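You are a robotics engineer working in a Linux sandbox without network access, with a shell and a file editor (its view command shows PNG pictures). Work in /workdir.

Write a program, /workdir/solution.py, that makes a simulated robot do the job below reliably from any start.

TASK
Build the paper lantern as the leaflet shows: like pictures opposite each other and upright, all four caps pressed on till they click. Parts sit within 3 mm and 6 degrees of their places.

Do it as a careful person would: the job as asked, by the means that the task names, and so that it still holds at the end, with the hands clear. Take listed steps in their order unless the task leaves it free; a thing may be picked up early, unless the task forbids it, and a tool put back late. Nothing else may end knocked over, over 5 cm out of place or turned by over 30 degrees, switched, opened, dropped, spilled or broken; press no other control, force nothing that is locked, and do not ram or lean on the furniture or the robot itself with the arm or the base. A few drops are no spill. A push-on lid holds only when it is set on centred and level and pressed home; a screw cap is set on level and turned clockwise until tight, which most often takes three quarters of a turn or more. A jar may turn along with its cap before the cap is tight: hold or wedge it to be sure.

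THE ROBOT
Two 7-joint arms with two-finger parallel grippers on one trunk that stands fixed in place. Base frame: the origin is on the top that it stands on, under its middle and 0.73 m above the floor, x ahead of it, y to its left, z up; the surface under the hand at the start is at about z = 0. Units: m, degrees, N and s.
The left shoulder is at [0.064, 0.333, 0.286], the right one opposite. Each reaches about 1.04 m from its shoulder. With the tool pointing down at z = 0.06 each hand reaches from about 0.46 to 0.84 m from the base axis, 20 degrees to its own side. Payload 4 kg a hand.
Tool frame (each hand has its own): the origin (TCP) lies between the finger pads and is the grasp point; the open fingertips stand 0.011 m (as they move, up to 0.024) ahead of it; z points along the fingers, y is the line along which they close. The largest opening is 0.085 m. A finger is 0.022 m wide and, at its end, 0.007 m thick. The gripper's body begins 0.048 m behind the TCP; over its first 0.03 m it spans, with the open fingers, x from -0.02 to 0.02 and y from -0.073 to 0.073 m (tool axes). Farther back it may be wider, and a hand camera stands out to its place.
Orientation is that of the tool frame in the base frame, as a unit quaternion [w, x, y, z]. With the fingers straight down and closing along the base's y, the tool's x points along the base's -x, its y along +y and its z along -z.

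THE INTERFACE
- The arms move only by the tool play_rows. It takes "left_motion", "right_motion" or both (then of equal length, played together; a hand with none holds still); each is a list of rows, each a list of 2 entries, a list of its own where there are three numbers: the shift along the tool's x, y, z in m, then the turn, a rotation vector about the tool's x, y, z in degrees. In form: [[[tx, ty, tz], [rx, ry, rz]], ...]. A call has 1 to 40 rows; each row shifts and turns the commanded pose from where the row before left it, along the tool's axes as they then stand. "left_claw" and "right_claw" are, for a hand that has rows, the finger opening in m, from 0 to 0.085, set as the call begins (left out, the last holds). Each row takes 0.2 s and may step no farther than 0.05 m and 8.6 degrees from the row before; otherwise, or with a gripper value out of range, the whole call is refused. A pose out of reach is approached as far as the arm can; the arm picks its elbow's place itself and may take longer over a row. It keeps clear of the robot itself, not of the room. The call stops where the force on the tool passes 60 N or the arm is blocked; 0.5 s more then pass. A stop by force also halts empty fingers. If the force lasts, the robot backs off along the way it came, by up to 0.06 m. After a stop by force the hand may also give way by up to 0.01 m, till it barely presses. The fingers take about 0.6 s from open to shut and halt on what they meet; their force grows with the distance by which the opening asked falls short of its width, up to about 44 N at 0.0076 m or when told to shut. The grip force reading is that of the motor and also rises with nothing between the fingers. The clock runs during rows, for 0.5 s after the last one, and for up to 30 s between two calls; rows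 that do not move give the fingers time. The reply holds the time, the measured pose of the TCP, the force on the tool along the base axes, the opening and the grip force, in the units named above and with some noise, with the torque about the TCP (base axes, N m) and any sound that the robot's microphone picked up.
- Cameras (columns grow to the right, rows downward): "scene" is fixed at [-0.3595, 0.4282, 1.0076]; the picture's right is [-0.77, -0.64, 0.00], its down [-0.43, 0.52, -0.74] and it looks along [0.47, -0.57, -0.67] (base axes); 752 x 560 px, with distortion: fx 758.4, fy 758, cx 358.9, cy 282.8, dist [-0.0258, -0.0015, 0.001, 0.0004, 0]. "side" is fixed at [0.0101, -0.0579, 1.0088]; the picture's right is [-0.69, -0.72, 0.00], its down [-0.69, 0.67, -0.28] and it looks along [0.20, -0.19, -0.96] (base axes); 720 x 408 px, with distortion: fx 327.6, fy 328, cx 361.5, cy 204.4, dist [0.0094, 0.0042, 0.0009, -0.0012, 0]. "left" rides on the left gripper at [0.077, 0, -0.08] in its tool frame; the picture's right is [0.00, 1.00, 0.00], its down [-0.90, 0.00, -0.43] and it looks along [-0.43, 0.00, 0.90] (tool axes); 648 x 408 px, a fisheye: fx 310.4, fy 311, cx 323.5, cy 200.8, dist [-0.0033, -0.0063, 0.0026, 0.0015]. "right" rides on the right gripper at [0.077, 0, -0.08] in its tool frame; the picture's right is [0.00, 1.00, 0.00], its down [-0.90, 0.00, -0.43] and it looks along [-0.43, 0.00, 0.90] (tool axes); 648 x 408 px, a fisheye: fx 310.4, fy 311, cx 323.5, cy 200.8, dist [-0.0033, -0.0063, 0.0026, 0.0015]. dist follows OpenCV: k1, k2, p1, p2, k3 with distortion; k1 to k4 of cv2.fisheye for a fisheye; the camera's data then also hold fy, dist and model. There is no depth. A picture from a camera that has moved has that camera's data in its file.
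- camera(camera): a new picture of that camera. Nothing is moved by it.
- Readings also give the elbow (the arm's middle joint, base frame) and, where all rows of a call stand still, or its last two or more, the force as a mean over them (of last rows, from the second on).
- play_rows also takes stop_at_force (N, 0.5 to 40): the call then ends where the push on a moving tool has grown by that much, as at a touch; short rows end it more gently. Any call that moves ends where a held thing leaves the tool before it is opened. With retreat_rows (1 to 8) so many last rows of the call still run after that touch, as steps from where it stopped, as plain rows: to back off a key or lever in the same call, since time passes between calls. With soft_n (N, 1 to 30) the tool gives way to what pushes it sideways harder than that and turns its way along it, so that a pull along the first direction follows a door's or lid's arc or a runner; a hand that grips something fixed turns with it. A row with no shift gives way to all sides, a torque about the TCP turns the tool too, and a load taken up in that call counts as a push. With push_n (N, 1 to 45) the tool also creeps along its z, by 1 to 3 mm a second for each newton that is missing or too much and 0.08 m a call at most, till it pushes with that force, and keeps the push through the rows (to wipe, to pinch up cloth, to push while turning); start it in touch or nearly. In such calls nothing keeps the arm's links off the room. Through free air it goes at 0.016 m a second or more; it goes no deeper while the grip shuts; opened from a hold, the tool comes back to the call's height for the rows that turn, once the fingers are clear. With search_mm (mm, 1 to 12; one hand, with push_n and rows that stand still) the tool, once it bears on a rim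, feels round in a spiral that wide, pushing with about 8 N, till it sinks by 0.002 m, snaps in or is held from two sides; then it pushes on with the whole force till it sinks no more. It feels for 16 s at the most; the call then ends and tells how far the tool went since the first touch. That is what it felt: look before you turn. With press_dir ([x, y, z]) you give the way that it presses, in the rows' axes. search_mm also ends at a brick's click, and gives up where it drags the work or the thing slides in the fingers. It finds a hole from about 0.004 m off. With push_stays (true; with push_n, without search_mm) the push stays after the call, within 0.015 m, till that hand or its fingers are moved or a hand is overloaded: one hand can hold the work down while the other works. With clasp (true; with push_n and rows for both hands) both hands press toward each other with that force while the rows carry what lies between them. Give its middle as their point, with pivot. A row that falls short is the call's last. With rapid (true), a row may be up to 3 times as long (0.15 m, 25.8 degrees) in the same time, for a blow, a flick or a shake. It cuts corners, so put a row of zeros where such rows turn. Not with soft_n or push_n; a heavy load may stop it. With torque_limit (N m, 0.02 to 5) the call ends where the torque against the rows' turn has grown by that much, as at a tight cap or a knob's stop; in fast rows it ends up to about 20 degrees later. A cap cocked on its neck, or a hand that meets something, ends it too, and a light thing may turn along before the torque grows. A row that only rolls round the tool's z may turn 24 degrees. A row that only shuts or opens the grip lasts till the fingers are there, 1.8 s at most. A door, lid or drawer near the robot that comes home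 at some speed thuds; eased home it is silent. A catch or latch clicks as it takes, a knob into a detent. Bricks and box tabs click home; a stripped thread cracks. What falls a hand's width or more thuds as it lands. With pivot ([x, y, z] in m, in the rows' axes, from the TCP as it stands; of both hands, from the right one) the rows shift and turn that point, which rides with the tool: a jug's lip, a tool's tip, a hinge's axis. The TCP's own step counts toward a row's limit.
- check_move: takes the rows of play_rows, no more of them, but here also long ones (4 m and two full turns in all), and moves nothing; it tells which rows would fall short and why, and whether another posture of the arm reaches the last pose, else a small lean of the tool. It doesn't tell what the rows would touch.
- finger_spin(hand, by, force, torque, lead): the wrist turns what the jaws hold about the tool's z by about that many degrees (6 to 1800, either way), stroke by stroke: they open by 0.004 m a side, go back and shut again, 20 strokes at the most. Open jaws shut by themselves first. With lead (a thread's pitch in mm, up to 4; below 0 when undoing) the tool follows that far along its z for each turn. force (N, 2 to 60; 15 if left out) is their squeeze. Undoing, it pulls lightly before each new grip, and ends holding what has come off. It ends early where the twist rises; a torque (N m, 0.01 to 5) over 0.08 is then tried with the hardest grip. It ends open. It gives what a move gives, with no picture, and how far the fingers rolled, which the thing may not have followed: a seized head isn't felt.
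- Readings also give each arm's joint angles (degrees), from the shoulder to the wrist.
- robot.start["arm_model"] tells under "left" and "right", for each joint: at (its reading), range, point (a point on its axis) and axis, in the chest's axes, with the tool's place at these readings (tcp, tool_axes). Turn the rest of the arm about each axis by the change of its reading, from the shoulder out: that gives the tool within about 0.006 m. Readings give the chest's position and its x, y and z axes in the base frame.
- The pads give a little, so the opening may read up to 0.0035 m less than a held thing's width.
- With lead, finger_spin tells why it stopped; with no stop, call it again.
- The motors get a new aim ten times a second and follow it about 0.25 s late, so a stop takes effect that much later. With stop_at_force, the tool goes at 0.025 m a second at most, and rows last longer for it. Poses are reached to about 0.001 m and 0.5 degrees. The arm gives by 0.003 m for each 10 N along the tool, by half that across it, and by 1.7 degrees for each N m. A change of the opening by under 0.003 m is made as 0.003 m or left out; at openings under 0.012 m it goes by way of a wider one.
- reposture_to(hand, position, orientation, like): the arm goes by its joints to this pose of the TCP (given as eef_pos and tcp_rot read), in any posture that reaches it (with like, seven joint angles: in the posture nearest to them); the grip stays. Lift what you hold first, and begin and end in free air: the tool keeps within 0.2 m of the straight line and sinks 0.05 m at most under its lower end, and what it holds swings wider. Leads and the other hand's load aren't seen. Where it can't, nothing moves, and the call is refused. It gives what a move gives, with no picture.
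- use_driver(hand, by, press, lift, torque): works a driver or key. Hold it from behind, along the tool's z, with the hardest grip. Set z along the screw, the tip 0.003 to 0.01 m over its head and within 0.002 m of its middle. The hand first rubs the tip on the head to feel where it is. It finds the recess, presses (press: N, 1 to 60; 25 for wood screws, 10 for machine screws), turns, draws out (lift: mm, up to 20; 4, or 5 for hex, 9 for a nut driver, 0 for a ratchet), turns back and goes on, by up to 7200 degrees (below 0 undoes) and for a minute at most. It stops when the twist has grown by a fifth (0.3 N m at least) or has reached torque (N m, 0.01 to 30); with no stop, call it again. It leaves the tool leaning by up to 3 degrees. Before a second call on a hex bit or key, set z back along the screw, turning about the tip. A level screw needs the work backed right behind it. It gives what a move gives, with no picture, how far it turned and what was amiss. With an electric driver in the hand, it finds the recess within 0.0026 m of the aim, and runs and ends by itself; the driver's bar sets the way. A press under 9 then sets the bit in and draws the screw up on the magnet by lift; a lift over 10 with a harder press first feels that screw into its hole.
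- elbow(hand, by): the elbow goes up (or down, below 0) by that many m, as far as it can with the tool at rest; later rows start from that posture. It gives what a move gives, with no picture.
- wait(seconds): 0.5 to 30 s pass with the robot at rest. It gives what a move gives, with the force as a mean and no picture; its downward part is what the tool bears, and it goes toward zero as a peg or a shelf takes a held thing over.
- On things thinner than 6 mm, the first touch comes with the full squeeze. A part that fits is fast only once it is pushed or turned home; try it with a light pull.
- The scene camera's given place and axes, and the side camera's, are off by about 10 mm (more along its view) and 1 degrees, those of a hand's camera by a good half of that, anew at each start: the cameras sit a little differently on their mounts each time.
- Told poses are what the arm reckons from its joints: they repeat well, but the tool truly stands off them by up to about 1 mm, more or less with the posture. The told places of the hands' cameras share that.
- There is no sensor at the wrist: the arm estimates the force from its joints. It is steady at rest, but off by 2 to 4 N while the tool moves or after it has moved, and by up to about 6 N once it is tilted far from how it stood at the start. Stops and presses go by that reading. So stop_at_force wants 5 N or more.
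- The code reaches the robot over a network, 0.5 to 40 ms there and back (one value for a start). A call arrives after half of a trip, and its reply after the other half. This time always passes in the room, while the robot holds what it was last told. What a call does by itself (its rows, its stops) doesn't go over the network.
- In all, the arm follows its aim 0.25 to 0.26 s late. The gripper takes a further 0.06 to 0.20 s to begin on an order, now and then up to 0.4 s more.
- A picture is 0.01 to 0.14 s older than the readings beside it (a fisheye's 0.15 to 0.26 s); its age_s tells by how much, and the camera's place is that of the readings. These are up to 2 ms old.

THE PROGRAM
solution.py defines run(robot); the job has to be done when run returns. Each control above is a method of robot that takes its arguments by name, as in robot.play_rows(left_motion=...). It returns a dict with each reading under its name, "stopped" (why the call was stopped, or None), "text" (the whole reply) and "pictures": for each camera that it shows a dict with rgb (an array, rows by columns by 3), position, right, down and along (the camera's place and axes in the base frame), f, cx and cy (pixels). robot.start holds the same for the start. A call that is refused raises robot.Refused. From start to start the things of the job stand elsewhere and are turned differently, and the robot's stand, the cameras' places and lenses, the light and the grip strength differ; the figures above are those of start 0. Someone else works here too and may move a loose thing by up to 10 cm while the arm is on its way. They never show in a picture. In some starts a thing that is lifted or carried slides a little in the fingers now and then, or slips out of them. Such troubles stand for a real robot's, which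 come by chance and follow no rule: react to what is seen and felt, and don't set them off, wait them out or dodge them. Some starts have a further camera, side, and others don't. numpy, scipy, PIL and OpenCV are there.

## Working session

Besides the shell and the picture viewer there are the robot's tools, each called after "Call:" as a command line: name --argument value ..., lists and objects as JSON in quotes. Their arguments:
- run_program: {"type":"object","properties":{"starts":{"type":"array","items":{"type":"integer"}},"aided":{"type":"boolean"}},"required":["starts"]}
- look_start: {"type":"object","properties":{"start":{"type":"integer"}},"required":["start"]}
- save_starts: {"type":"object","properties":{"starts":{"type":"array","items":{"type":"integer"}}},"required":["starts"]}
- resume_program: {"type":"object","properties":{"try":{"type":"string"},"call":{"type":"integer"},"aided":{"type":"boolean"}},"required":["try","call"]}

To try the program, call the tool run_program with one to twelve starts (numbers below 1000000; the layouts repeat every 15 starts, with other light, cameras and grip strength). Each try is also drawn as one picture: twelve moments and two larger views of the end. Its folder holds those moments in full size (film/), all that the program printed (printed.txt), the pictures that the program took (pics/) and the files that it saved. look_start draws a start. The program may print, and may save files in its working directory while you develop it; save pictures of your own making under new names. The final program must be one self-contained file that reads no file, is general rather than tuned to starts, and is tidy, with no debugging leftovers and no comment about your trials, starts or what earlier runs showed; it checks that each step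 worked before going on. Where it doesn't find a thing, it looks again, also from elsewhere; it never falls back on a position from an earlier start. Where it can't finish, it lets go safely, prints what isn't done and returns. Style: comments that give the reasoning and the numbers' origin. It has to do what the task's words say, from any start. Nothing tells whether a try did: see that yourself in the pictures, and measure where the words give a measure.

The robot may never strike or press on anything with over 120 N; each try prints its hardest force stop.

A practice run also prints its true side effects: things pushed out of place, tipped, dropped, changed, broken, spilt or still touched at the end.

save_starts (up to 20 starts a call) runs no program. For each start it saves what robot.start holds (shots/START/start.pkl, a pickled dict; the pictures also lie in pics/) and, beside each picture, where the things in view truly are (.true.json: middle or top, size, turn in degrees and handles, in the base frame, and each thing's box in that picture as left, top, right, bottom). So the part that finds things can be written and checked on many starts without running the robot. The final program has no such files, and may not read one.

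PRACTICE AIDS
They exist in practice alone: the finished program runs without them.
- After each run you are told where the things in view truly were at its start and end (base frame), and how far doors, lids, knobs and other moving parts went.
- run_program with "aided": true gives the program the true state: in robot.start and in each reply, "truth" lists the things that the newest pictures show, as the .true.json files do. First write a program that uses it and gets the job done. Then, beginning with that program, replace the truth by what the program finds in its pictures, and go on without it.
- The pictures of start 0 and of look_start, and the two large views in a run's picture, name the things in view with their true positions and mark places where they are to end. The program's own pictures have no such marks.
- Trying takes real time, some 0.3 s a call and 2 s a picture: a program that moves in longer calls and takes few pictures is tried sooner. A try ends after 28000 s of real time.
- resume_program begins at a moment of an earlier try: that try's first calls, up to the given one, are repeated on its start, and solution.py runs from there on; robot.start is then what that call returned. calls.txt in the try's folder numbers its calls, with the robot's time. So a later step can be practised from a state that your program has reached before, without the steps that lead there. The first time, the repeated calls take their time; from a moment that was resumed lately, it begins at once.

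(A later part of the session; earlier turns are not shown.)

```bash
cd /workdir && cat src/70_job.py
```

```text
# --------------------------------------------------------------------------------------- building

# The leaflet's steps: the kind of part, its picture, and which of the base's seats for that kind it takes.
STEPS = [('candle', None, [0]), ('post', None, [0, 1, 2, 3]), ('panel', 'toadstool', [0, 2]), ('panel', 'fir', [1, 3]),
         ('crown', None, [0]), ('cap', None, [0, 1, 2, 3])]
# How a part may be off between the pads, which leave it free in their own plane only.
IN_HAND = (0.0007, 0.0003, 0.001, 0.3, 1.2, 0)
TURNED = (0.001, 0.0003, 0.0005, 0.3, 4, 0)         # its height is known by touch
SLID = (0.004, 0.0003, 0.006, 0.3, 6, 0)
# Where a part is tried in turn, along the tool's x and y. The second try is set on the rim on purpose: that
# tells how far the part has slid. The camera judges x less well, as it looks at the part from that side.
RETRIES = [(0, 0), (0, 0.007), (0, 0), (0.0015, 0), (-0.0015, 0), (0, 0.0012), (0, -0.0012), (0.003, 0), (-0.003, 0)]
PATIENCE = 30       # mishaps after which the job is given up


class Builder:
    def __init__(self, cell):
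        self.cell, self.base = cell, cell.base
        self.clicked = []           # caps that were heard to click
        self.silent = []            # caps, once for each press that gave no click
        self.move = None            # the move under way
        self.aim = None             # the tool pose that it is making for
        self.refused_by = []        # hosts that the part in hand would not go into
        self.misses = 0             # how often in a row a part seemed to be out of its place
        self.missed = []            # parts in the lantern, once for each time that they were gone for in vain

    def build(self):
        for _ in range(PATIENCE):
            try:
                self.recover()
                while self.undone():
                    self.advance()
                return self.check_lantern()
            except Trouble as trouble:
                print('Going on after this:', trouble)
                self.note(trouble)
        raise Stuck('too many things went wrong')

    def undone(self):
        """The steps that are not done, each as a name, its loose parts and its free seats."""
        taken, steps = [thing.seat for thing in self.cell.things], []
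        for kind, picture, numbers in STEPS:
            seats = [self.base.seats[kind][number] for number in numbers]
            parts = [part for part in self.cell.all(kind) if part.picture == picture]
            placed = [part for part in parts if part.seat in seats]
            if kind == 'cap' and (unpressed := [cap for cap in placed if not cap.built_in]):
                steps.append(('press the caps', unpressed, []))
            if len(placed) < len(seats):
                steps.append((' '.join(filter(None, ('put in', str(len(seats) - len(placed)), picture, kind))),
                              [part for part in parts if part not in placed],
                              [seat for seat in seats if seat not in taken]))
        return steps

    def advance(self):
        _, parts, seats = self.undone()[0]
        if not parts:
            raise Stuck('a part is missing')
        if not seats:
            return self.press(parts[0])
        for part in self.cell.family(self.base)[1:]:
            part.built_in |= part.kind != 'cap' and part.seat in self.base.seats[part.kind]
        move = self.move = self.choose(parts, seats)
        if move.hand.held is None:
            self.fetch(move)
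        self.deliver(move)
        self.move = None
        self.check_part(move)

    # ------------------------------------------------------------------------------ choosing

    def choose(self, parts, seats):
        """The next move. A part that has strayed or sits askew comes first, as it may be in the way of the rest."""
        cell = self.cell
        held = [[hand.held] for hand in cell.hands if hand.held is not None]
        first = [part for part in parts if part.host is self.base or part.strayed]
        for some in held or [[part] for part in first] + [[part for part in parts if part not in first]]:
            if some and some[0].host is self.base and self.missed.count(some[0]) > 2:
                self.leave(some[0], seats)
            if some and (move := self.plan(some, seats, some[0] in parts)):
                return move
        part = (held or [first or parts])[0][0]
        if self.refused_by or any(hand.barred for hand in cell.hands):
            for failures in (self.refused_by, *(hand.barred for hand in cell.hands)):
                failures.clear()
            raise Trouble(f'every way with the {part.kind} has failed once')
        if part.host is self.base:
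            self.leave(part, seats)
        if not part.strayed:
            part.strayed = True
            raise Trouble(f'none of the usual grips serves for the {part.kind}')
        if part.host is None and not held and self.shove(part):
            cell.lose(part)
            raise Trouble(f'the {part.kind} lay awkwardly and had to be pushed aside')
        raise Stuck(f'neither arm can bring the {part.kind} to its place')

    def leave(self, part, seats):
        """Gives up on a part that seems askew in the lantern; the last check tells whether it really is."""
        part.seat = min(seats, key=lambda seat: length(place_of(seat.pose) - part.place))
        raise Trouble(f'the {part.kind} cannot be gripped again and stays as it is')

    def plan(self, parts, seats, wanted):
        """A move straight into the lantern if there is one, else to where the part can be gripped anew."""
        move = best_move(self.cell.hands, parts, seats) if wanted and self.base not in self.refused_by else None
        for further in (1, 2) if wanted else (0,):
            move = move or next(filter(None, (self.way_down(part, seats, further) for part in parts)), None)
        return move

    def way_down(self, part, seats=(), further=0, upright=False):
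        """The best move that sets a part down outside the lantern, or None.

        If further is given, so many more moves at most have to bring it on to one of the seats. A
        post that lies awkwardly needs two: it is laid where it can be stood up in its rack.
        """
        spare = [seat for seat in self.cell.spare_seats(part) if seat.host not in self.refused_by
                 and (seat.pose[2, 2] > 0.9 or not upright)]
        moves = filter(None, (next(moves, None) for moves in offers_for(self.cell.hands, part, spare)))
        moves = sorted(moves, key=lambda move: move.cost + 90 * (move.goal[2, 2] < 0.9)
                       + 150 * length(place_of(move.goal) - part.place))
        return next((move for move in moves
                     if (not further or self.leads_on(move, seats, further)) and move.path() is not None), None)

    def leads_on(self, move, seats, further):
        """Whether a part could go on to one of the seats from where a move leaves it."""
        cell, things, there = self.cell, self.cell.things, Thing(move.thing.kind, move.landing, move.seat)
        cell.things, there.strayed = [there if thing is move.thing else thing for thing in things], move.thing.strayed
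        onward = (self.way_down(there, seats, further - 1, upright=True) if further > 1
                  else best_move(cell.hands, [there], seats))
        cell.things = things
        return onward is not None

    # ----------------------------------------------------------------------------- one part

    def shove(self, part):
        """Pushes a part to where the hands have more room, and tells whether there was a way to do so."""
        for push, hand in itertools.product(pushes_for(self.cell.hands, part, self.cell.table), self.cell.hands):
            for over, behind, *_, end, risen in ways_to_push(hand, part, push)[:4]:
                try:
                    hand.go(over, 0)
                except OutOfReach:
                    continue
                if hand.can_follow([behind, end, risen]):
                    self.cell.doubted = part.place
                    if not hand.feel(behind, 8):
                        hand.feel(end, 10)
                    hand.straight(shift(z=0.05) @ hand.tool, 0.015)
                    return True
        return False

    def fetch(self, move):
        cell, hand, thing, handling = self.cell, move.hand, move.thing, HANDLING[move.thing.kind]
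        self.aim = thing.pose @ move.grip
        hand.go(self.aim @ shift(z=-handling.standoff), opening_for(thing))
        views, group = [hand.steady_look()], cell.family(thing.host or thing)
        score = best_fit(views, group, cell.things, [(group[0].pose, STEADY, 5), (group[0].pose, FLAT, 12)])
        if thing.host:
            ways = [(thing.pose, PLAY.get(thing.kind, SNUG), 5)]
            score = min(score, best_fit(views, [thing], cell.things, ways, thing.pose) + 0.15)
        # A poor picture must not outweigh a second look for ever.
        if score < 0.5 / (1 + 0.5 * self.misses) and filling(views, group, cell.things)[1] > SPECK:
            self.misses += 1
            if thing.strayed and thing.host is None:        # it may lie in another attitude than was thought
                cell.lose(thing)
            raise Trouble(f'the {thing.kind} is not where it was')
        self.misses, self.aim = 0, thing.pose @ move.grip
        pick, rise = self.aim, lift_height(thing)
        if not hand.can_follow([pick, shift(z=rise) @ pick]):
            raise OutOfReach(f'the {hand.side} arm cannot take the {thing.kind} that way')
        path = move.path()
        if path is None or not hand.can_follow([pick, *thinned(np.vstack(path)), move.goal @ move.grip]):
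            self.aim = move.goal @ move.grip
            raise OutOfReach(f'the {hand.side} arm cannot bring the {thing.kind} to its place that way')
        hand.settle(pick @ shift(z=-handling.standoff + 0.015))
        if hand.feel(pick, 8):
            hand.barred.append(pick)
            raise Trouble(f'the fingers met something on their way to the {thing.kind}')
        hand.settle(pick)
        hand.grasp(thing, move.grip)
        hand.straight(shift(z=rise) @ hand.tool, 0.015)
        self.look_at_held(hand)

    def look_at_held(self, hand, host=None, touched=False):
        """Corrects how the held part sits in the fingers and, in the same picture, where its host stands.

        The camera sees the plane of the pads edge-on, so a slide and a turn look much alike. They
        are told apart only once the part has touched down, and given a free rein only then, or
        when the picture does not fit at all.
        """
        cell, thing, views = self.cell, hand.held, [hand.steady_look()]
        pads = hand.tool @ shift(z=0.011)
        frame = pads @ turn('y', np.degrees(np.arctan2(pads[2, 0], pads[2, 2])))
        turns = pads @ turn('y', (-5, 5, -12, 12, -25, 25, -45, 45)) @ inverse(pads)
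        if touched:
            ways = [(slide @ thing.pose, TURNED, 12) for slide in (np.eye(4), *turns[:4])]
        else:
            ways = [(thing.pose, IN_HAND, 6)]
            ways += [(slide @ thing.pose, SLID, 12) for slide in (*turns[2:], shift(z=-0.005), shift(z=-0.014))]
        best_fit(views, [thing], cell.things, ways[:1] if thing.kind == 'cap' else ways, frame,
                 *((0.05, 0.9) if touched else (0.25, 0.5)))
        hand.grip = inverse(thing.pose) @ hand.tool
        if host is not None:
            ways = [(host.pose, (0.001, 0.001, 0, 0, 0, 0.5), 6), (host.pose, FLAT, 12)]
            group = cell.family(host)
            if filling(views, group, cell.things)[1] > SPECK and best_fit(
                    views, group, cell.things, ways, bonus=0.25) < 0.35 / (1 + self.misses):
                self.misses += 1
                raise Trouble(f'the {host.kind} is not where it was')

    def deliver(self, move):
        hand, thing, handling = move.hand, move.thing, HANDLING[move.thing.kind]
        self.aim, clicks = move.goal @ hand.grip, self.cell.clicks
        self.check_hold(move)
        hand.go(shift(z=move.seat.entry + handling.hover) @ self.aim)
        self.check_hold(move)
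        self.put_in(move)
        hand.held, thing.pose, thing.seat = None, move.landing, move.seat
        self.refused_by, self.misses = [], 0
        hand.set_fingers(handling.width + 0.014)
        hand.straight(hand.tool @ shift(z=-handling.standoff), 0.02)
        if thing.kind == 'cap' and thing.host is self.base and self.cell.clicks > clicks:
            self.clicked.append(thing)

    def check_hold(self, move):
        """Fingers that have closed further hold a cap by its dome, where it tilts: it has to be gripped anew."""
        if move.thing.kind == 'cap' and move.seat.host and move.hand.reading('opening') < move.hand.gripped - 0.0008:
            self.refused_by.append(move.seat.host)
            raise Trouble('the cap has slid in the fingers')

    def put_in(self, move):
        """Lowers the held part into its seat until it touches. One that stops early is lifted and tried again.

        A cap is let go just above the bead of its pin, and pressed afterwards. A panel that catches by
        one corner turns in the fingers from about 6 N on and would prise the posts apart, so it creeps in.
        """
        hand, thing, seat, handling = move.hand, move.thing, move.seat, HANDLING[move.thing.kind]
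        end = 0.003 if thing.kind == 'cap' and seat.host is self.base else (move.landing - move.goal)[2, 3] - 0.004
        for attempt, offset in enumerate(RETRIES):
            if attempt != 1:
                self.look_at_held(hand, seat.host, attempt > 1)
            home = shift(*hand.tool[:2, :2] @ offset) @ move.goal @ hand.grip
            hand.settle(shift(z=seat.entry + handling.hover) @ home)
            stopped = handling.sag > 0.01 and hand.feel(shift(z=seat.entry + 0.011) @ home, 8)
            if not stopped:
                hand.settle(shift(z=seat.entry + 0.011) @ home)
                stopped = thing.kind == 'panel' and hand.creep(shift(z=seat.entry - 0.007) @ home, 3 + 0.5 * attempt)
            if not stopped:
                hand.feel(shift(z=end) @ home, handling.push)
            height = thing.place[2] - move.goal[2, 3]
            if seat.host is None or height < min(0.7 * seat.entry, handling.hover):
                return
            if height > seat.entry:         # the rim came early: the part hangs lower than was thought
                thing.pose, end = shift(z=seat.entry - height) @ thing.pose, end - (height - seat.entry) * (end < 0)
                hand.grip, height = inverse(thing.pose) @ hand.tool, seat.entry
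            hand.straight(shift(z=seat.entry + handling.hover - height) @ hand.tool, 0.015)
        self.refused_by.append(seat.host)
        raise Trouble(f'the {thing.kind} does not go into the {seat.host.kind}')

    def press(self, cap):
        """Presses a cap home with the shut fingertips: in a grip it would ride up between the pads.

        A cap clicks at 14 to 21 N and sinks by 1.3 mm as it does. The arm gives about 0.6 mm for each newton.
        """
        cell, top = self.cell, cap.place + (0, 0, CAP_HEIGHT)
        hands = sorted(cell.hands, key=lambda hand: length(place_of(hand.tool) - top))
        hand = next((hand for hand in hands if hand.aim_at(top, fingertips(0) + 0.025, 0)), None)
        if hand is None:
            raise Stuck('neither arm can press a cap')
        tool = hand.tool
        edge = np.clip(-0.05 * tool[2, :2], -0.007, 0.007)      # a leaning hand presses with its lower edge
        tool[:3, 3] = top - tool[:3, :3] @ (*edge, fingertips(0))
        hand.play([STILL] * 3, 0)
        hand.settle(shift(z=0.016) @ tool)
        clicks, sunk = cell.clicks, 0
        hand.feel(shift(z=0.005) @ tool, 8)
        hand.play([STILL] * 3)
        at_rest = hand.reading('contact_force')[2]
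        while sunk < 0.04 and hand.tool[2, 3] > tool[2, 3] - 0.006:
            aim = tool.copy()
            aim[2, 3], sunk = hand.tool[2, 3] - 0.003, sunk + 0.003
            hand.play(rows_through([hand.tool, aim]) + [STILL] * 2)
            if cell.clicks > clicks and cap not in self.clicked:
                self.clicked.append(cap)
            if hand.reading('contact_force')[2] - at_rest > (24 if cap in self.clicked else 38):
                break
        bare = hand.tool[2, 3] < tool[2, 3] - 0.006
        hand.straight(shift(z=sunk + 0.03) @ hand.tool, 0.015)
        self.silent += [cap] * (cap not in self.clicked)
        cap.built_in = cap in self.clicked or self.silent.count(cap) > 2
        if not cap.built_in:
            cell.doubted = cap.place
            if bare:
                cell.lose(cap)
            raise Trouble('the fingers met no cap' if bare else 'a cap did not click')

    # ------------------------------------------------------------------------------- checks

    def check_part(self, move):
        """Looks at a part that was let go, from above and from its outer side."""
        cell, thing, views = self.cell, move.thing, [move.hand.steady_look()]
        cell.doubted = thing.place
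        if thing.kind == 'cap' and thing.host is None:      # let go from over the table, it may roll or tip
            cell.lose(thing)
            return cell.review(thing.place)
        if thing.host is self.base:
            x, y, _ = thing.middle - self.base.place
            outward = np.degrees(np.arctan2(y, x)) if np.hypot(x, y) > 0.02 else 180
            views += filter(None, [move.hand.view_of(thing.middle, 0.15, 45, outward)])
        checked = [thing.host] * (thing.host is not None) + [thing] * (thing not in self.clicked)
        if not all(cell.verify(views, each) for each in checked):
            raise Trouble(f'the {thing.kind} is not where it was put')
        if move.seat.host is self.base and thing.seat is not move.seat:
            raise Trouble(f'the {thing.kind} does not sit right')
        cell.doubted = None

    def check_lantern(self):
        """Looks at the finished lantern from two corners, and gives what is amiss."""
        cell = self.cell
        views = cell.look_round(self.base.place + (0, 0, 0.1), 0.17, yaw_of(self.base.pose) + np.array([45, 225]), 55)
        amiss = ['a cap was not heard to click' for cap in cell.all('cap') if cap not in self.clicked]
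        for part in cell.family(self.base):
            filled, pixels = filling(views, [part], cell.things)
            if pixels > SPECK and filled < 0.4 and part.kind != 'candle':     # the candle stands in the shade
                amiss.append(f'a {part.kind} does not show in its place')
            if part.host is self.base and not stands_in(part, part.seat):
                amiss.append(f'a {part.kind} sits askew')
            if part.kind == 'panel' and picture_on(views, part, cell.things) not in (None, part.picture):
                amiss.append(f'the picture opposite a {part.picture} is not the same')
        return amiss

    # ------------------------------------------------------------------------------ mishaps

    def note(self, trouble):
        """Learns from a move that failed: a pose is not tried again, or its place is looked at."""
        if self.move is not None and isinstance(trouble, OutOfReach):
            self.move.hand.barred.append(self.aim)
        elif self.move is not None:
            self.cell.doubted = self.move.thing.middle
            self.missed += [self.move.thing] * (self.move.thing.host is self.base)

    def recover(self):
        """Takes the hand out of the work the way that it came in, and brings the model up to date."""
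        cell, move, self.move = self.cell, self.move, None
        if move is not None:
            hand, handling = move.hand, HANDLING[move.thing.kind]
            if hand.held is None:
                hand.set_fingers(max(hand.reading('opening'), handling.width + 0.014))
            ways_out = [hand.tool @ shift(z=-0.06)] * (hand.held is None) + [shift(z=0.03) @ hand.tool]
            free = hand.room().allows(np.array(ways_out), hand.tool_balls(), 0)
            if free.any():
                hand.straight(ways_out[free.argmax()], 0.015)
        if cell.doubted is not None or cell.lost:
            cell.review(cell.lost[0][0].place if cell.doubted is None else cell.doubted)

    def put_away(self):
        """Sets down what is still in a hand: in a spare place, or else wherever it touches first."""
        for hand in self.cell.hands:
            try:
                self.refused_by = []
                if hand.held is not None and (move := self.way_down(hand.held)):
                    self.deliver(move)
            except Trouble as trouble:
                print('While setting a part down:', trouble)
            if hand.held is not None:
                hand.held = None
                hand.feel(shift(z=-hand.tool[2, 3]) @ hand.tool, 8)
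                hand.set_fingers(hand.reading('opening') + 0.014)
                hand.straight(hand.tool @ shift(z=-0.06))


def run(robot):
    cell, builder = Cell(robot), None
    try:
        cell.survey()
        cell.inspect('post')
        cell.inspect('panel')
        builder = Builder(cell)
        amiss = builder.build()
        print('Not done: ' + ', '.join(amiss) if amiss else 'The lantern is built.')
    except (Trouble, Stuck) as reason:
        print('Cannot finish:', reason)
        print('Not done:', ', '.join(step[0] for step in builder.undone()) if builder else 'all steps')
    try:
        if builder:
            builder.put_away()
        for hand in cell.hands:
            hand.park()
    except Trouble as trouble:
        print('The hands could not be taken clear:', trouble)
```

```bash
cd /workdir && cat dev/build.sh dev/trace.py dev/resume.py dev/exp4.py dev/drop.py && dev/build.sh dev/trace.py && wc -l solution.py
```

```text
#!/bin/bash
# usage: build.sh [extra file appended]
cd /workdir; cat src/[0-9]*.py "$@" > solution.py; python -c "import ast;ast.parse(open('solution.py').read())"


# ===== development tracing =====
import pickle as _pk, time as _tm, sys as _sys
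np.set_printoptions(precision=3, suppress=True, linewidth=220)
_LOG = {'shots': [], 'truth': None, 't0': _tm.time(), 'log': open('log.txt', 'w')}
def _wrap(cls, name, after):
    f = getattr(cls, name)
    def g(*a, **k):
        r = f(*a, **k); after(r, *a, **k); return r
    setattr(cls, name, g)
class _Spy:
    def __init__(s, r): s.r = r; s.start = r.start; s.Refused = r.Refused; s.n = 0; s.last = r.start
    def __getattr__(s, name):
        def f(**k):
            s.n += 1
            try: r = getattr(s.r, name)(**k)
            except s.r.Refused as e: print('  REFUSED', name, e); raise
            if r.get('truth'): _LOG['truth'] = r['truth']
            if name == 'camera':
                d = dict(r['pictures'][k['camera']]); cell = _LOG.get('cell')
                d.update(cam=k['camera'], truth=r.get('truth'), n=s.n, state={a: b for a, b in s.last.items() if a not in ('pictures', 'truth', 'text')},
                         tag='/'.join(_sys._getframe(i).f_code.co_name for i in (3, 4)),
                         things=[(t.kind, t.pose.copy(), t.picture, cell.things.index(t.host) if t.host in cell.things else None) for t in cell.things], mounts=[h.mount.copy() for h in cell.hands],
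                         held=[None if h.held is None else cell.things.index(h.held) for h in cell.hands])
                d.pop('rgb'); d['file'] = 'pics/%03d_%s.png' % (s.n, k['camera']); _LOG['shots'].append(d)
            elif name == 'check_move':
                if 'every row is in reach' not in r['text']: print('  [%d] CHECK' % s.n, r['text'][:420].replace('\n', ' | '), 'joints', s.last[list(k)[0].split('_')[0] + '_joint angles'])
            else:
                s.last = r
                h = k.get('hand') or list(k)[0].split('_')[0]
                if h in ('left', 'right'):
                    rows = k.get(h + '_motion') or []; tot = np.sum([x[0] for x in rows], 0) * 1e3 if rows else ''
                    T = next(x for x in _LOG['cell'].hands if x.side == h); _LOG['cell'].readings = r
                    print(s.n, '%.1f' % r['time_s'], h[0], '<'.join(_sys._getframe(i).f_code.co_name for i in range(3, 8) if _sys._getframe(i).f_code.co_name[0] != '<' and _sys._getframe(i).f_code.co_name != 'play'), len(rows), np.round(tot, 1) if rows else '', k.get(h + '_claw', ''), '->', r[h + '_eef_pos'], 'lean %.1f yaw %.1f' % (lean_of(T.tool), yaw_of(T.tool)),
                          'F', r[h + '_contact_force'], 'op', r[h + '_opening'], r[h + '_grasp_force'], 'q', np.round(r[h + '_joint angles']).astype(int).tolist(), r['stopped'] or '', file=_LOG['log'])
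                ex = [l[:110] for l in r['text'].split('\n') if not l.startswith(('left_', 'right_', 'chest', 'time_s', 'stopped', 'head pan')) and 'joints allow a turn' not in l]
                if r['stopped'] or ex:
                    h = k.get('hand') or list(k)[0].split('_')[0]
                    print('  [%d] t=%.1f %s' % (s.n, r['time_s'], name), (r['stopped'] or '')[:60], ex, r[h + '_eef_pos'], 'F', r[h + '_contact_force'], r[h + '_opening'], r[h + '_grasp_force'])
            return r
        return f
_wrap(Cell, '__init__', lambda r, s, robot: _LOG.update(cell=s))
_NAMES = {'base': 'base', 'candle': 'candle', 'post': 'grooved', 'panel': ' panel', 'crown': 'crown', 'cap': 'cap', 'leaflet': 'leaflet', 'panel rack': 'panel rack'}
def _vs(t):
    L = [x for x in _LOG['truth'] or [] if _NAMES.get(t.kind, '?') in x['name']]
    if not L: return ''
    x = min(L, key=lambda x: length(np.array(x['centre']) - t.middle))
    per = {'base': 90, 'crown': 90, 'post': 360, 'leaflet': 360, 'cap': 1, 'candle': 1}.get(t.kind, 180)
    return 'err %s %.1f t%s %s' % (((t.middle - x['centre']) * 1e3).round(1), wrap(yaw_of(t.pose) - x['yaw'], per), x['tilt'], x['name'].split()[0] if t.kind == 'panel' else '')
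_best_fit = best_fit
def best_fit(views, group, things, ways, *a, **k):
    old = group[0].middle, group[0].pose
    r = _best_fit(views, group, things, ways, *a, **k)
    who = _sys._getframe(1).f_code.co_name
    if who in ('verify', 'try_at'):
        f = _sys._getframe(2)
        while f.f_code.co_name[0] == '<': f = f.f_back
        who = f.f_code.co_name
    print('    [%d] %s %s(%d) %.2f by %s %.1f %s' % (_LOG['spy'].n, who, group[0].kind, len(group), r, ((group[0].middle - old[0]) * 1e3).round(1), apart(old[1], group[0].pose)[1], _vs(group[0])))
    return r
_choose = Builder.choose
def _chosen(*a, **k):
    t = _tm.process_time(); m = _choose(*a, **k)
    if m: print('MOVE [%d] t=%.0f %s %s %s to %s cost %.0f lean %.0f/%.0f cpu %.1f' % (_LOG['spy'].n, _LOG['spy'].last['time_s'], m.hand.side, m.thing.kind, m.thing.place, m.seat.host.kind if m.seat.host else place_of(m.goal), m.cost, lean_of(m.thing.pose @ m.grip), lean_of(m.goal @ m.grip), _tm.process_time() - t))
    return m
Builder.choose = _chosen
def _after_cal(r, s, views):
    for h in s.hands: m = step_between(np.eye(4), h.mount); print('  mount', h.side, m[:3] * 1e3, np.degrees(m[3:]))
_wrap(Cell, 'calibrate', _after_cal)
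_run = run
def run(robot):
    _LOG['spy'] = _Spy(robot)
    try: _run(_LOG['spy'])
    finally:
        _LOG['log'].close(); _pk.dump(dict(shots=_LOG['shots'], truth=_LOG['truth']), open('shots.pkl', 'wb'))
        for x in _LOG['spy'].r.camera(camera='scene').get('truth') or []:
            print('END', x['name'], x['centre'], x['yaw'], x['tilt'])
        print('real time %.0f s, cpu %.0f s' % (_tm.time() - _LOG['t0'], _tm.process_time())); print(' ' * 3000)


# ===== development: go on from a saved model =====
def restored(robot, run, n):
    shots = _pk.load(open('/workdir/runs/%s/shots.pkl' % run, 'rb'))['shots']
    s = [x for x in shots if x['n'] <= n and x['cam'] != 'scene'][-1]
    start = dict(_pk.load(open('/workdir/shots/0/start.pkl', 'rb'))); start.update(robot.start); robot.start = start
    c = Cell(robot); c.readings = robot.last = robot.wait(seconds=0.5); T = []
    for k, p, pic, host in s['things']: t = Thing(k, p.copy()); t.picture = pic; T.append(t)
    c.things = T
    for t, x in zip(T, s['things']):
        if x[3] is not None: t.seat = Seat(T[x[3]], inverse(T[x[3]].pose) @ t.pose, 0.014); t.seat = c.seat_of(t) or t.seat
        t.strayed = t.pose[2, 2] < 0.95
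    for h, m in zip(c.hands, s['mounts']): h.mount = m.copy(); h.doubt = 0.003
    g = np.array([(x, y) for x in np.arange(0.1, 0.6, 0.02) for y in np.arange(-0.6, 0.6, 0.02)]); c.spots = g[np.argsort(length(g - (0.4, 0)))]
    return c
def _truth(name, far=0.02):
    return [(x['centre'], x['yaw'], x['tilt']) for x in _LOG['spy'].r.camera(camera='scene').get('truth') if name in x['name'] and x['tilt'] > 3]


def _run(robot):
    cell = restored(robot, '030_start1002', 875)
    cell.table = Thing('table', on_table(0.408, -0.233, 45), solids=[block((0.742, 1.4, FILM), (0, 0, 0), 'table')]); cell.border = [border_of(cell.table)]
    for t in cell.things:
        if t.host is cell.base: cell.take_seat(t); t.built_in = t.kind != 'cap'
    b = Builder(cell)
    for cap in [c for c in cell.all('cap') if c.host is cell.base][:-1]: cap.built_in = True; b.clicked.append(cap)
    print([(t.kind, t.place, t.built_in) for t in cell.all('cap')])
    print(b.build())


# ===== development: let parts fall on purpose =====
import zlib as _zl
_DROP = {'rng': None, 'count': 0}
_play = Hand.play
def _dropping(self, rows, opening=None, **guards):
    if _DROP['rng'] is None:
        _DROP['rng'] = np.random.default_rng(_zl.crc32(str(self.cell.robot.start['left_joint angles']).encode() + self.cell.robot.start['pictures']['scene']['rgb'].tobytes()[:5000]))
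    names = [_sys._getframe(i).f_code.co_name for i in (1, 2, 3)]
    if self.held is not None and names == ['travel', 'go', 'deliver'] and not self.held.strayed and _DROP['count'] < _MOST:
        kind = self.held.kind
        if _DROP['rng'].uniform() < _CHANCE.get(kind, 0):
            k = int(_DROP['rng'].uniform(0.05, 0.9) * len(rows)); _DROP['count'] += 1
            _play(self, rows[:k]) if k else None
            print('NOTE dropping', kind, 'at', place_of(self.tool), 'call', _LOG['spy'].n)
            try: return _play(self, rows[k:k + 3] + [STILL] * 2, HANDLING[kind].width + 0.008)
            finally:
                _LOG['spy'].r.wait(seconds=2)
                print('NOTE lies', [(x['centre'], x['tilt']) for x in _LOG['spy'].r.camera(camera='scene').get('truth') or [] if _NAMES[kind] in x['name'] and 'rack' not in x['name'] and not any(length(t.middle - x['centre']) < 0.008 for t in self.cell.all(kind))])
    return _play(self, rows, opening, **guards)
Hand.play = _dropping
2398 solution.py
```

Call:
run_program --starts '[2008,2009,2010,2011,2012,2013,2018,2020]' --aided true

```text
start 2008: the program ran to its end; ended at 1064 s after 859 calls; force stops 0; side effects: none; picture: runs/039_start2008/film.png
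truly, at the start (base frame, m): lantern base middle [0.419, -0.026, 0.013], turned -153.0 degrees; battery candle middle [0.648, -0.116, 0.036], turned -33.0 degrees; grooved post middle [0.352, 0.154, 0.095], turned 88.0 degrees; grooved post middle [0.354, 0.204, 0.095], turned 178.0 degrees; grooved post middle [0.355, 0.254, 0.095], turned 88.0 degrees; grooved post middle [0.357, 0.304, 0.095], turned -2.0 degrees; toadstool panel middle [0.572, -0.233, 0.071], turned 95.0 degrees; fir panel middle [0.527, -0.238, 0.071], turned 95.0 degrees; toadstool panel middle [0.438, -0.246, 0.071], turned 95.0 degrees; fir panel middle [0.482, -0.242, 0.071], turned 95.0 degrees; crown frame middle [0.546, 0.299, 0.006], turned -64.0 degrees; post cap middle [0.629, 0.076, 0.011], turned -90.0 degrees; post cap middle [0.561, 0.015, 0.011], turned 172.0 degrees; post cap middle [0.609, 0.03, 0.011], turned -119.0 degrees; post cap middle [0.416, 0.284, 0.011], turned -79.0 degrees; panel rack middle [0.507, -0.239, 0.014], turned 95.0 degrees
truly, at the end (base frame, m): lantern base middle [0.419, -0.026, 0.013], turned -153.0 degrees; battery candle middle [0.42, -0.026, 0.052], turned -6.0 degrees; grooved post middle [0.395, -0.104, 0.097], turned 28.0 degrees; grooved post middle [0.444, 0.053, 0.097], turned -153.0 degrees; grooved post middle [0.498, -0.051, 0.097], turned 117.0 degrees; grooved post middle [0.341, -0.001, 0.097], turned -63.0 degrees; toadstool panel middle [0.392, 0.026, 0.091], turned -152.0 degrees; fir panel middle [0.471, 0.001, 0.091], turned 117.0 degrees; toadstool panel middle [0.446, -0.077, 0.091], turned 28.0 degrees; fir panel middle [0.368, -0.052, 0.091], turned 117.0 degrees; crown frame middle [0.42, -0.026, 0.163], turned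 -62.0 degrees; post cap middle [0.395, -0.104, 0.18], turned -93.0 degrees; post cap middle [0.497, -0.051, 0.18], turned 170.0 degrees; post cap middle [0.341, -0.001, 0.18], turned -93.0 degrees; post cap middle [0.444, 0.053, 0.18], turned -113.0 degrees

start 2009: the program ran to its end; ended at 1097 s after 880 calls; force stops 0; side effects: none; picture: runs/039_start2009/film.png
truly, at the start (base frame, m): lantern base middle [0.49, -0.006, 0.013], turned 79.0 degrees; battery candle middle [0.652, -0.142, 0.036], turned -122.0 degrees; grooved post middle [0.435, 0.176, 0.095], turned 103.0 degrees; grooved post middle [0.424, 0.224, 0.095], turned -167.0 degrees; grooved post middle [0.413, 0.273, 0.095], turned 103.0 degrees; grooved post middle [0.401, 0.322, 0.095], turned 13.0 degrees; toadstool panel middle [0.549, -0.211, 0.071], turned 88.0 degrees; fir panel middle [0.504, -0.209, 0.071], turned 88.0 degrees; toadstool panel middle [0.414, -0.206, 0.071], turned 88.0 degrees; fir panel middle [0.459, -0.207, 0.071], turned 88.0 degrees; crown frame middle [0.573, 0.262, 0.006], turned -87.0 degrees; post cap middle [0.637, -0.239, 0.011], turned -95.0 degrees; post cap middle [0.618, 0.032, 0.011], turned 27.0 degrees; post cap middle [0.613, 0.093, 0.011], turned 63.0 degrees; post cap middle [0.357, 0.103, 0.011], turned -14.0 degrees; post rack middle [0.418, 0.249, 0.012], turned 103.0 degrees
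truly, at the end (base frame, m): lantern base middle [0.49, -0.006, 0.013], turned 79.0 degrees; battery candle middle [0.491, -0.007, 0.052], turned -102.0 degrees; grooved post middle [0.559, 0.039, 0.097], turned 169.0 degrees; grooved post middle [0.444, 0.061, 0.097], turned -101.0 degrees; grooved post middle [0.422, -0.052, 0.097], turned -11.0 degrees; grooved post middle [0.536, -0.074, 0.097], turned 78.0 degrees; toadstool panel middle [0.547, -0.017, 0.091], turned 78.0 degrees; fir panel middle [0.478, -0.062, 0.091], turned 169.0 degrees; toadstool panel middle [0.433, 0.005, 0.091], turned 79.0 degrees; fir panel middle [0.501, 0.051, 0.091], turned 169.0 degrees; crown frame middle [0.49, -0.007, 0.163], turned 169.0 degrees; post cap middle [0.535, -0.074, 0.18], turned -78.0 degrees; post cap middle [0.559, 0.039, 0.18], turned 15.0 degrees; post cap middle [0.445, 0.061, 0.18], turned 52.0 degrees; post cap middle [0.422, -0.052, 0.18], turned -25.0 degrees

start 2010: the program ran to its end; ended at 1096 s after 880 calls; force stops 0; side effects: none; picture: runs/039_start2010/film.png
truly, at the start (base frame, m): lantern base middle [0.272, -0.188, 0.013], turned -66.0 degrees; battery candle middle [0.03, -0.193, 0.036], turned 2.0 degrees; grooved post middle [0.342, -0.397, 0.095], turned -106.0 degrees; grooved post middle [0.329, -0.445, 0.095], turned -16.0 degrees; grooved post middle [0.315, -0.493, 0.095], turned -106.0 degrees; grooved post middle [0.301, -0.541, 0.095], turned 164.0 degrees; toadstool panel middle [0.201, 0.03, 0.071], turned -92.0 degrees; fir panel middle [0.246, 0.029, 0.071], turned -92.0 degrees; toadstool panel middle [0.336, 0.026, 0.071], turned -92.0 degrees; fir panel middle [0.291, 0.027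, 0.071], turned -92.0 degrees; crown frame middle [0.061, -0.575, 0.006], turned -9.0 degrees; post cap middle [0.059, -0.069, 0.011], turned -114.0 degrees; post cap middle [0.028, -0.255, 0.011], turned 112.0 degrees; post cap middle [0.17, -0.352, 0.011], turned 143.0 degrees; post cap middle [0.141, -0.434, 0.011], turned -18.0 degrees; paper lantern leaflet middle [0.526, -0.309, 0.133], turned -96.0 degrees
truly, at the end (base frame, m): lantern base middle [0.272, -0.188, 0.013], turned -66.0 degrees; battery candle middle [0.272, -0.189, 0.052], turned 28.0 degrees; grooved post middle [0.243, -0.265, 0.097], turned 24.0 degrees; grooved post middle [0.195, -0.159, 0.097], turned -65.0 degrees; grooved post middle [0.348, -0.217, 0.097], turned 114.0 degrees; grooved post middle [0.3, -0.111, 0.097], turned -156.0 degrees; toadstool panel middle [0.294, -0.241, 0.091], turned -156.0 degrees; fir panel middle [0.218, -0.212, 0.091], turned -66.0 degrees; toadstool panel middle [0.247, -0.135, 0.091], turned -155.0 degrees; fir panel middle [0.324, -0.164, 0.091], turned -66.0 degrees; crown frame middle [0.272, -0.187, 0.163], turned 114.0 degrees; post cap middle [0.3, -0.111, 0.18], turned -90.0 degrees; post cap middle [0.195, -0.159, 0.18], turned 120.0 degrees; post cap middle [0.348, -0.217, 0.182], turned -162.0 degrees; post cap middle [0.243, -0.265, 0.18], turned 5.0 degrees

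start 2011: the program ran to its end; ended at 1158 s after 888 calls; force stops 0; side effects: none; picture: runs/039_start2011/film.png
truly, at the start (base frame, m): lantern base middle [0.276, -0.162, 0.013], turned -162.0 degrees; battery candle middle [0.104, -0.151, 0.036], turned -104.0 degrees; grooved post middle [0.331, -0.324, 0.095], turned -106.0 degrees; grooved post middle [0.317, -0.372, 0.095], turned -16.0 degrees; grooved post middle [0.303, -0.42, 0.095], turned -106.0 degrees; grooved post middle [0.289, -0.468, 0.095], turned 164.0 degrees; toadstool panel middle [0.206, 0.139, 0.071], turned -90.0 degrees; fir panel middle [0.251, 0.139, 0.071], turned -90.0 degrees; toadstool panel middle [0.341, 0.139, 0.071], turned -90.0 degrees; fir panel middle [0.296, 0.139, 0.071], turned -90.0 degrees; crown frame middle [0.094, -0.49, 0.006], turned 14.0 degrees; post cap middle [0.126, -0.009, 0.011], turned -177.0 degrees; post cap middle [0.099, 0.167, 0.011], turned 59.0 degrees; post cap middle [0.09, 0.031, 0.011], turned -101.0 degrees; post cap middle [0.049, -0.189, 0.011], turned -118.0 degrees; paper lantern leaflet middle [0.515, -0.074, 0.133], turned -86.0 degrees
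truly, at the end (base frame, m): lantern base middle [0.276, -0.162, 0.013], turned -162.0 degrees; battery candle middle [0.276, -0.163, 0.052], turned -85.0 degrees; grooved post middle [0.203, -0.125, 0.097], turned -72.0 degrees; grooved post middle [0.239, -0.235, 0.097], turned 18.0 degrees; grooved post middle [0.349, -0.2, 0.097], turned 108.0 degrees; grooved post middle [0.314, -0.09, 0.097], turned -162.0 degrees; toadstool panel middle [0.258, -0.108, 0.091], turned -162.0 degrees; fir panel middle [0.331, -0.145, 0.091], turned -72.0 degrees; toadstool panel middle [0.294, -0.217, 0.091], turned -163.0 degrees; fir panel middle [0.22, -0.18, 0.091], turned -72.0 degrees; crown frame middle [0.276, -0.163, 0.163], turned 17.0 degrees; post cap middle [0.349, -0.2, 0.18], turned -159.0 degrees; post cap middle [0.314, -0.09, 0.18], turned 16.0 degrees; post cap middle [0.203, -0.125, 0.18], turned -139.0 degrees; post cap middle [0.239, -0.235, 0.18], turned -101.0 degrees

start 2012: the program ran to its end; ended at 1144 s after 899 calls; force stops 0; side effects: none; picture: runs/039_start2012/film.png
truly, at the start (base frame, m): lantern base middle [0.348, 0.228, 0.013], turned 96.0 degrees; battery candle middle [0.283, 0.047, 0.036], turned 121.0 degrees; grooved post middle [0.385, 0.414, 0.095], turned 47.0 degrees; grooved post middle [0.419, 0.451, 0.095], turned 137.0 degrees; grooved post middle [0.453, 0.488, 0.095], turned 47.0 degrees; grooved post middle [0.487, 0.524, 0.095], turned -43.0 degrees; toadstool panel middle [0.211, 0.09, 0.071], turned 53.0 degrees; fir panel middle [0.175, 0.117, 0.071], turned 53.0 degrees; toadstool panel middle [0.104, 0.172, 0.071], turned 53.0 degrees; fir panel middle [0.14, 0.145, 0.071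], turned 53.0 degrees; crown frame middle [0.712, 0.42, 0.006], turned -63.0 degrees; post cap middle [0.566, 0.173, 0.011], turned 19.0 degrees; post cap middle [0.456, 0.119, 0.011], turned 53.0 degrees; post cap middle [0.443, 0.371, 0.011], turned -121.0 degrees; post cap middle [0.632, 0.243, 0.011], turned -62.0 degrees; paper lantern leaflet middle [0.262, 0.535, 0.133], turned 37.0 degrees
truly, at the end (base frame, m): lantern base middle [0.348, 0.228, 0.013], turned 96.0 degrees; battery candle middle [0.349, 0.229, 0.052], turned 127.0 degrees; grooved post middle [0.412, 0.177, 0.097], turned 96.0 degrees; grooved post middle [0.297, 0.164, 0.097], turned 6.0 degrees; grooved post middle [0.285, 0.28, 0.097], turned -83.0 degrees; grooved post middle [0.4, 0.292, 0.097], turned -174.0 degrees; toadstool panel middle [0.342, 0.285, 0.091], turned 6.0 degrees; fir panel middle [0.407, 0.235, 0.091], turned 96.0 degrees; toadstool panel middle [0.355, 0.171, 0.091], turned 6.0 degrees; fir panel middle [0.291, 0.223, 0.091], turned 96.0 degrees; crown frame middle [0.349, 0.228, 0.163], turned -84.0 degrees; post cap middle [0.297, 0.164, 0.18], turned -6.0 degrees; post cap middle [0.412, 0.177, 0.18], turned 59.0 degrees; post cap middle [0.285, 0.28, 0.18], turned -145.0 degrees; post cap middle [0.4, 0.292, 0.18], turned -58.0 degrees; paper lantern leaflet middle [0.262, 0.535, 0.133], turned 37.0 degrees

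start 2013: the program ran to its end; ended at 1197 s after 911 calls; force stops 0; side effects: none; picture: runs/039_start2013/film.png
truly, at the start (base frame, m): lantern base middle [0.468, 0.015, 0.013], turned 157.0 degrees; battery candle middle [0.621, -0.166, 0.036], turned -122.0 degrees; grooved post middle [0.37, 0.16, 0.095], turned 90.0 degrees; grooved post middle [0.37, 0.21, 0.095], turned -180.0 degrees; grooved post middle [0.37, 0.26, 0.095], turned 90.0 degrees; grooved post middle [0.37, 0.31, 0.095], turned 0.0 degrees; toadstool panel middle [0.506, -0.322, 0.071], turned 57.0 degrees; fir panel middle [0.468, -0.297, 0.071], turned 57.0 degrees; toadstool panel middle [0.393, -0.249, 0.071], turned 57.0 degrees; fir panel middle [0.43, -0.273, 0.071], turned 57.0 degrees; crown frame middle [0.51, 0.35, 0.006], turned 96.0 degrees; post cap middle [0.639, 0.172, 0.011], turned 50.0 degrees; post cap middle [0.618, -0.009, 0.011], turned 107.0 degrees; post cap middle [0.409, -0.129, 0.011], turned -164.0 degrees; post cap middle [0.636, 0.055, 0.011], turned 165.0 degrees; panel rack middle [0.451, -0.286, 0.014], turned 57.0 degrees
truly, at the end (base frame, m): lantern base middle [0.468, 0.015, 0.013], turned 157.0 degrees; battery candle middle [0.468, 0.016, 0.052], turned -87.0 degrees; grooved post middle [0.391, -0.015, 0.097], turned -23.0 degrees; grooved post middle [0.438, 0.091, 0.097], turned -114.0 degrees; grooved post middle [0.544, 0.046, 0.097], turned 156.0 degrees; grooved post middle [0.498, -0.061, 0.097], turned 67.0 degrees; toadstool panel middle [0.521, -0.008, 0.091], turned 67.0 degrees; fir panel middle [0.445, -0.038, 0.091], turned 157.0 degrees; toadstool panel middle [0.415, 0.038, 0.091], turned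 67.0 degrees; fir panel middle [0.49, 0.069, 0.091], turned 157.0 degrees; crown frame middle [0.467, 0.015, 0.163], turned 67.0 degrees; post cap middle [0.544, 0.046, 0.18], turned 5.0 degrees; post cap middle [0.438, 0.091, 0.18], turned 114.0 degrees; post cap middle [0.498, -0.061, 0.18], turned -156.0 degrees; post cap middle [0.391, -0.015, 0.18], turned 173.0 degrees

start 2018: the program ran to its end; ended at 1419 s after 1052 calls; force stops 0; side effects: none; picture: runs/039_start2018/film.png
truly, at the start (base frame, m): lantern base middle [0.155, -0.179, 0.013], turned 5.0 degrees; battery candle middle [0.012, -0.128, 0.036], turned 60.0 degrees; grooved post middle [0.322, -0.449, 0.095], turned -93.0 degrees; grooved post middle [0.319, -0.498, 0.095], turned -3.0 degrees; grooved post middle [0.316, -0.548, 0.095], turned -93.0 degrees; grooved post middle [0.314, -0.598, 0.095], turned 177.0 degrees; toadstool panel middle [0.177, 0.03, 0.071], turned -105.0 degrees; fir panel middle [0.22, 0.018, 0.071], turned -105.0 degrees; toadstool panel middle [0.307, -0.005, 0.071], turned -105.0 degrees; fir panel middle [0.264, 0.007, 0.071], turned -105.0 degrees; crown frame middle [0.166, -0.621, 0.006], turned -92.0 degrees; post cap middle [0.097, 0.043, 0.011], turned 124.0 degrees; post cap middle [0.156, -0.393, 0.011], turned 160.0 degrees; post cap middle [0.221, -0.34, 0.011], turned -11.0 degrees; post cap middle [-0.015, -0.251, 0.011], turned 71.0 degrees; panel rack middle [0.24, 0.013, 0.014], turned -105.0 degrees
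truly, at the end (base frame, m): lantern base middle [0.155, -0.179, 0.013], turned 5.0 degrees; battery candle middle [0.155, -0.179, 0.052], turned 63.0 degrees; grooved post middle [0.218, -0.232, 0.097], turned 95.0 degrees; grooved post middle [0.092, -0.126, 0.097], turned -85.0 degrees; grooved post middle [0.102, -0.242, 0.097], turned 5.0 degrees; grooved post middle [0.208, -0.116, 0.097], turned -175.0 degrees; toadstool panel middle [0.15, -0.121, 0.091], turned -175.0 degrees; toadstool panel middle [0.16, -0.237, 0.091], turned -175.0 degrees; fir panel middle [0.213, -0.174, 0.091], turned -85.0 degrees; crown frame middle [0.154, -0.179, 0.163], turned 5.0 degrees; post cap middle [0.208, -0.116, 0.18], turned 100.0 degrees; post cap middle [0.218, -0.232, 0.18], turned 165.0 degrees; post cap middle [0.092, -0.126, 0.18], turned -56.0 degrees; post cap middle [0.102, -0.242, 0.18], turned 45.0 degrees

start 2020: the program ran to its end; ended at 1183 s after 887 calls; force stops 0; side effects: none; picture: runs/039_start2020/film.png
truly, at the start (base frame, m): lantern base middle [0.221, -0.105, 0.013], turned -5.0 degrees; battery candle middle [0.09, -0.098, 0.036], turned 118.0 degrees; grooved post middle [0.354, -0.318, 0.095], turned -97.0 degrees; grooved post middle [0.348, -0.368, 0.095], turned -7.0 degrees; grooved post middle [0.343, -0.418, 0.095], turned -97.0 degrees; grooved post middle [0.337, -0.467, 0.095], turned 173.0 degrees; toadstool panel middle [0.156, 0.078, 0.071], turned -72.0 degrees; fir panel middle [0.199, 0.093, 0.071], turned -72.0 degrees; toadstool panel middle [0.284, 0.121, 0.071], turned -72.0 degrees; fir panel middle [0.242, 0.107, 0.071], turned -72.0 degrees; crown frame middle [0.189, -0.524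, 0.006], turned 26.0 degrees; post cap middle [0.069, -0.155, 0.011], turned 77.0 degrees; post cap middle [-0.004, -0.251, 0.011], turned -174.0 degrees; post cap middle [-0.017, -0.349, 0.011], turned 29.0 degrees; post cap middle [0.258, -0.308, 0.011], turned 138.0 degrees; paper lantern leaflet middle [0.516, -0.106, 0.133], turned -96.0 degrees
truly, at the end (base frame, m): lantern base middle [0.221, -0.105, 0.013], turned -5.0 degrees; battery candle middle [0.22, -0.105, 0.052], turned 143.0 degrees; grooved post middle [0.158, -0.158, 0.097], turned -5.0 degrees; grooved post middle [0.274, -0.167, 0.097], turned 85.0 degrees; grooved post middle [0.283, -0.052, 0.097], turned 175.0 degrees; grooved post middle [0.167, -0.042, 0.097], turned -95.0 degrees; toadstool panel middle [0.278, -0.11, 0.091], turned -94.0 degrees; fir panel middle [0.225, -0.048, 0.091], turned -5.0 degrees; toadstool panel middle [0.163, -0.1, 0.091], turned -95.0 degrees; fir panel middle [0.216, -0.163, 0.091], turned 175.0 degrees; crown frame middle [0.22, -0.105, 0.163], turned -5.0 degrees; post cap middle [0.167, -0.042, 0.18], turned 101.0 degrees; post cap middle [0.158, -0.158, 0.18], turned 120.0 degrees; post cap middle [0.274, -0.168, 0.18], turned 113.0 degrees; post cap middle [0.283, -0.052, 0.18], turned 165.0 degrees
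```

```bash
cd /workdir && python dev/judge.py 039 170 | grep -v "CHECK\|left the tool\|heard"
```

```text
== 039_start2008 OK ['real time 831 s, cpu 99 s']
    The lantern is built.
== 039_start2009 OK ['real time 897 s, cpu 124 s']
    Going on after this: the panel is not where it was
    Going on after this: the panel is not where it was
    The lantern is built.
== 039_start2010 OK ['real time 860 s, cpu 109 s']
      REFUSED reposture_to it found no way there; nothing moved
    The lantern is built.
== 039_start2011 OK ['real time 892 s, cpu 110 s']
    Going on after this: the panel is not where it was
    The lantern is built.
== 039_start2012 OK ['real time 903 s, cpu 136 s']
    Going on after this: the cap slipped out of the left hand
    The lantern is built.
== 039_start2013 OK ['real time 957 s, cpu 143 s']
    Going on after this: the cap is not where it was
    The lantern is built.
== 039_start2018 OK ['real time 1119 s, cpu 199 s']
    Going on after this: the post is not where it was put
    Going on after this: the cap is not where it was
    The lantern is built.
== 039_start2020 OK ['real time 935 s, cpu 155 s']
    The lantern is built.
```

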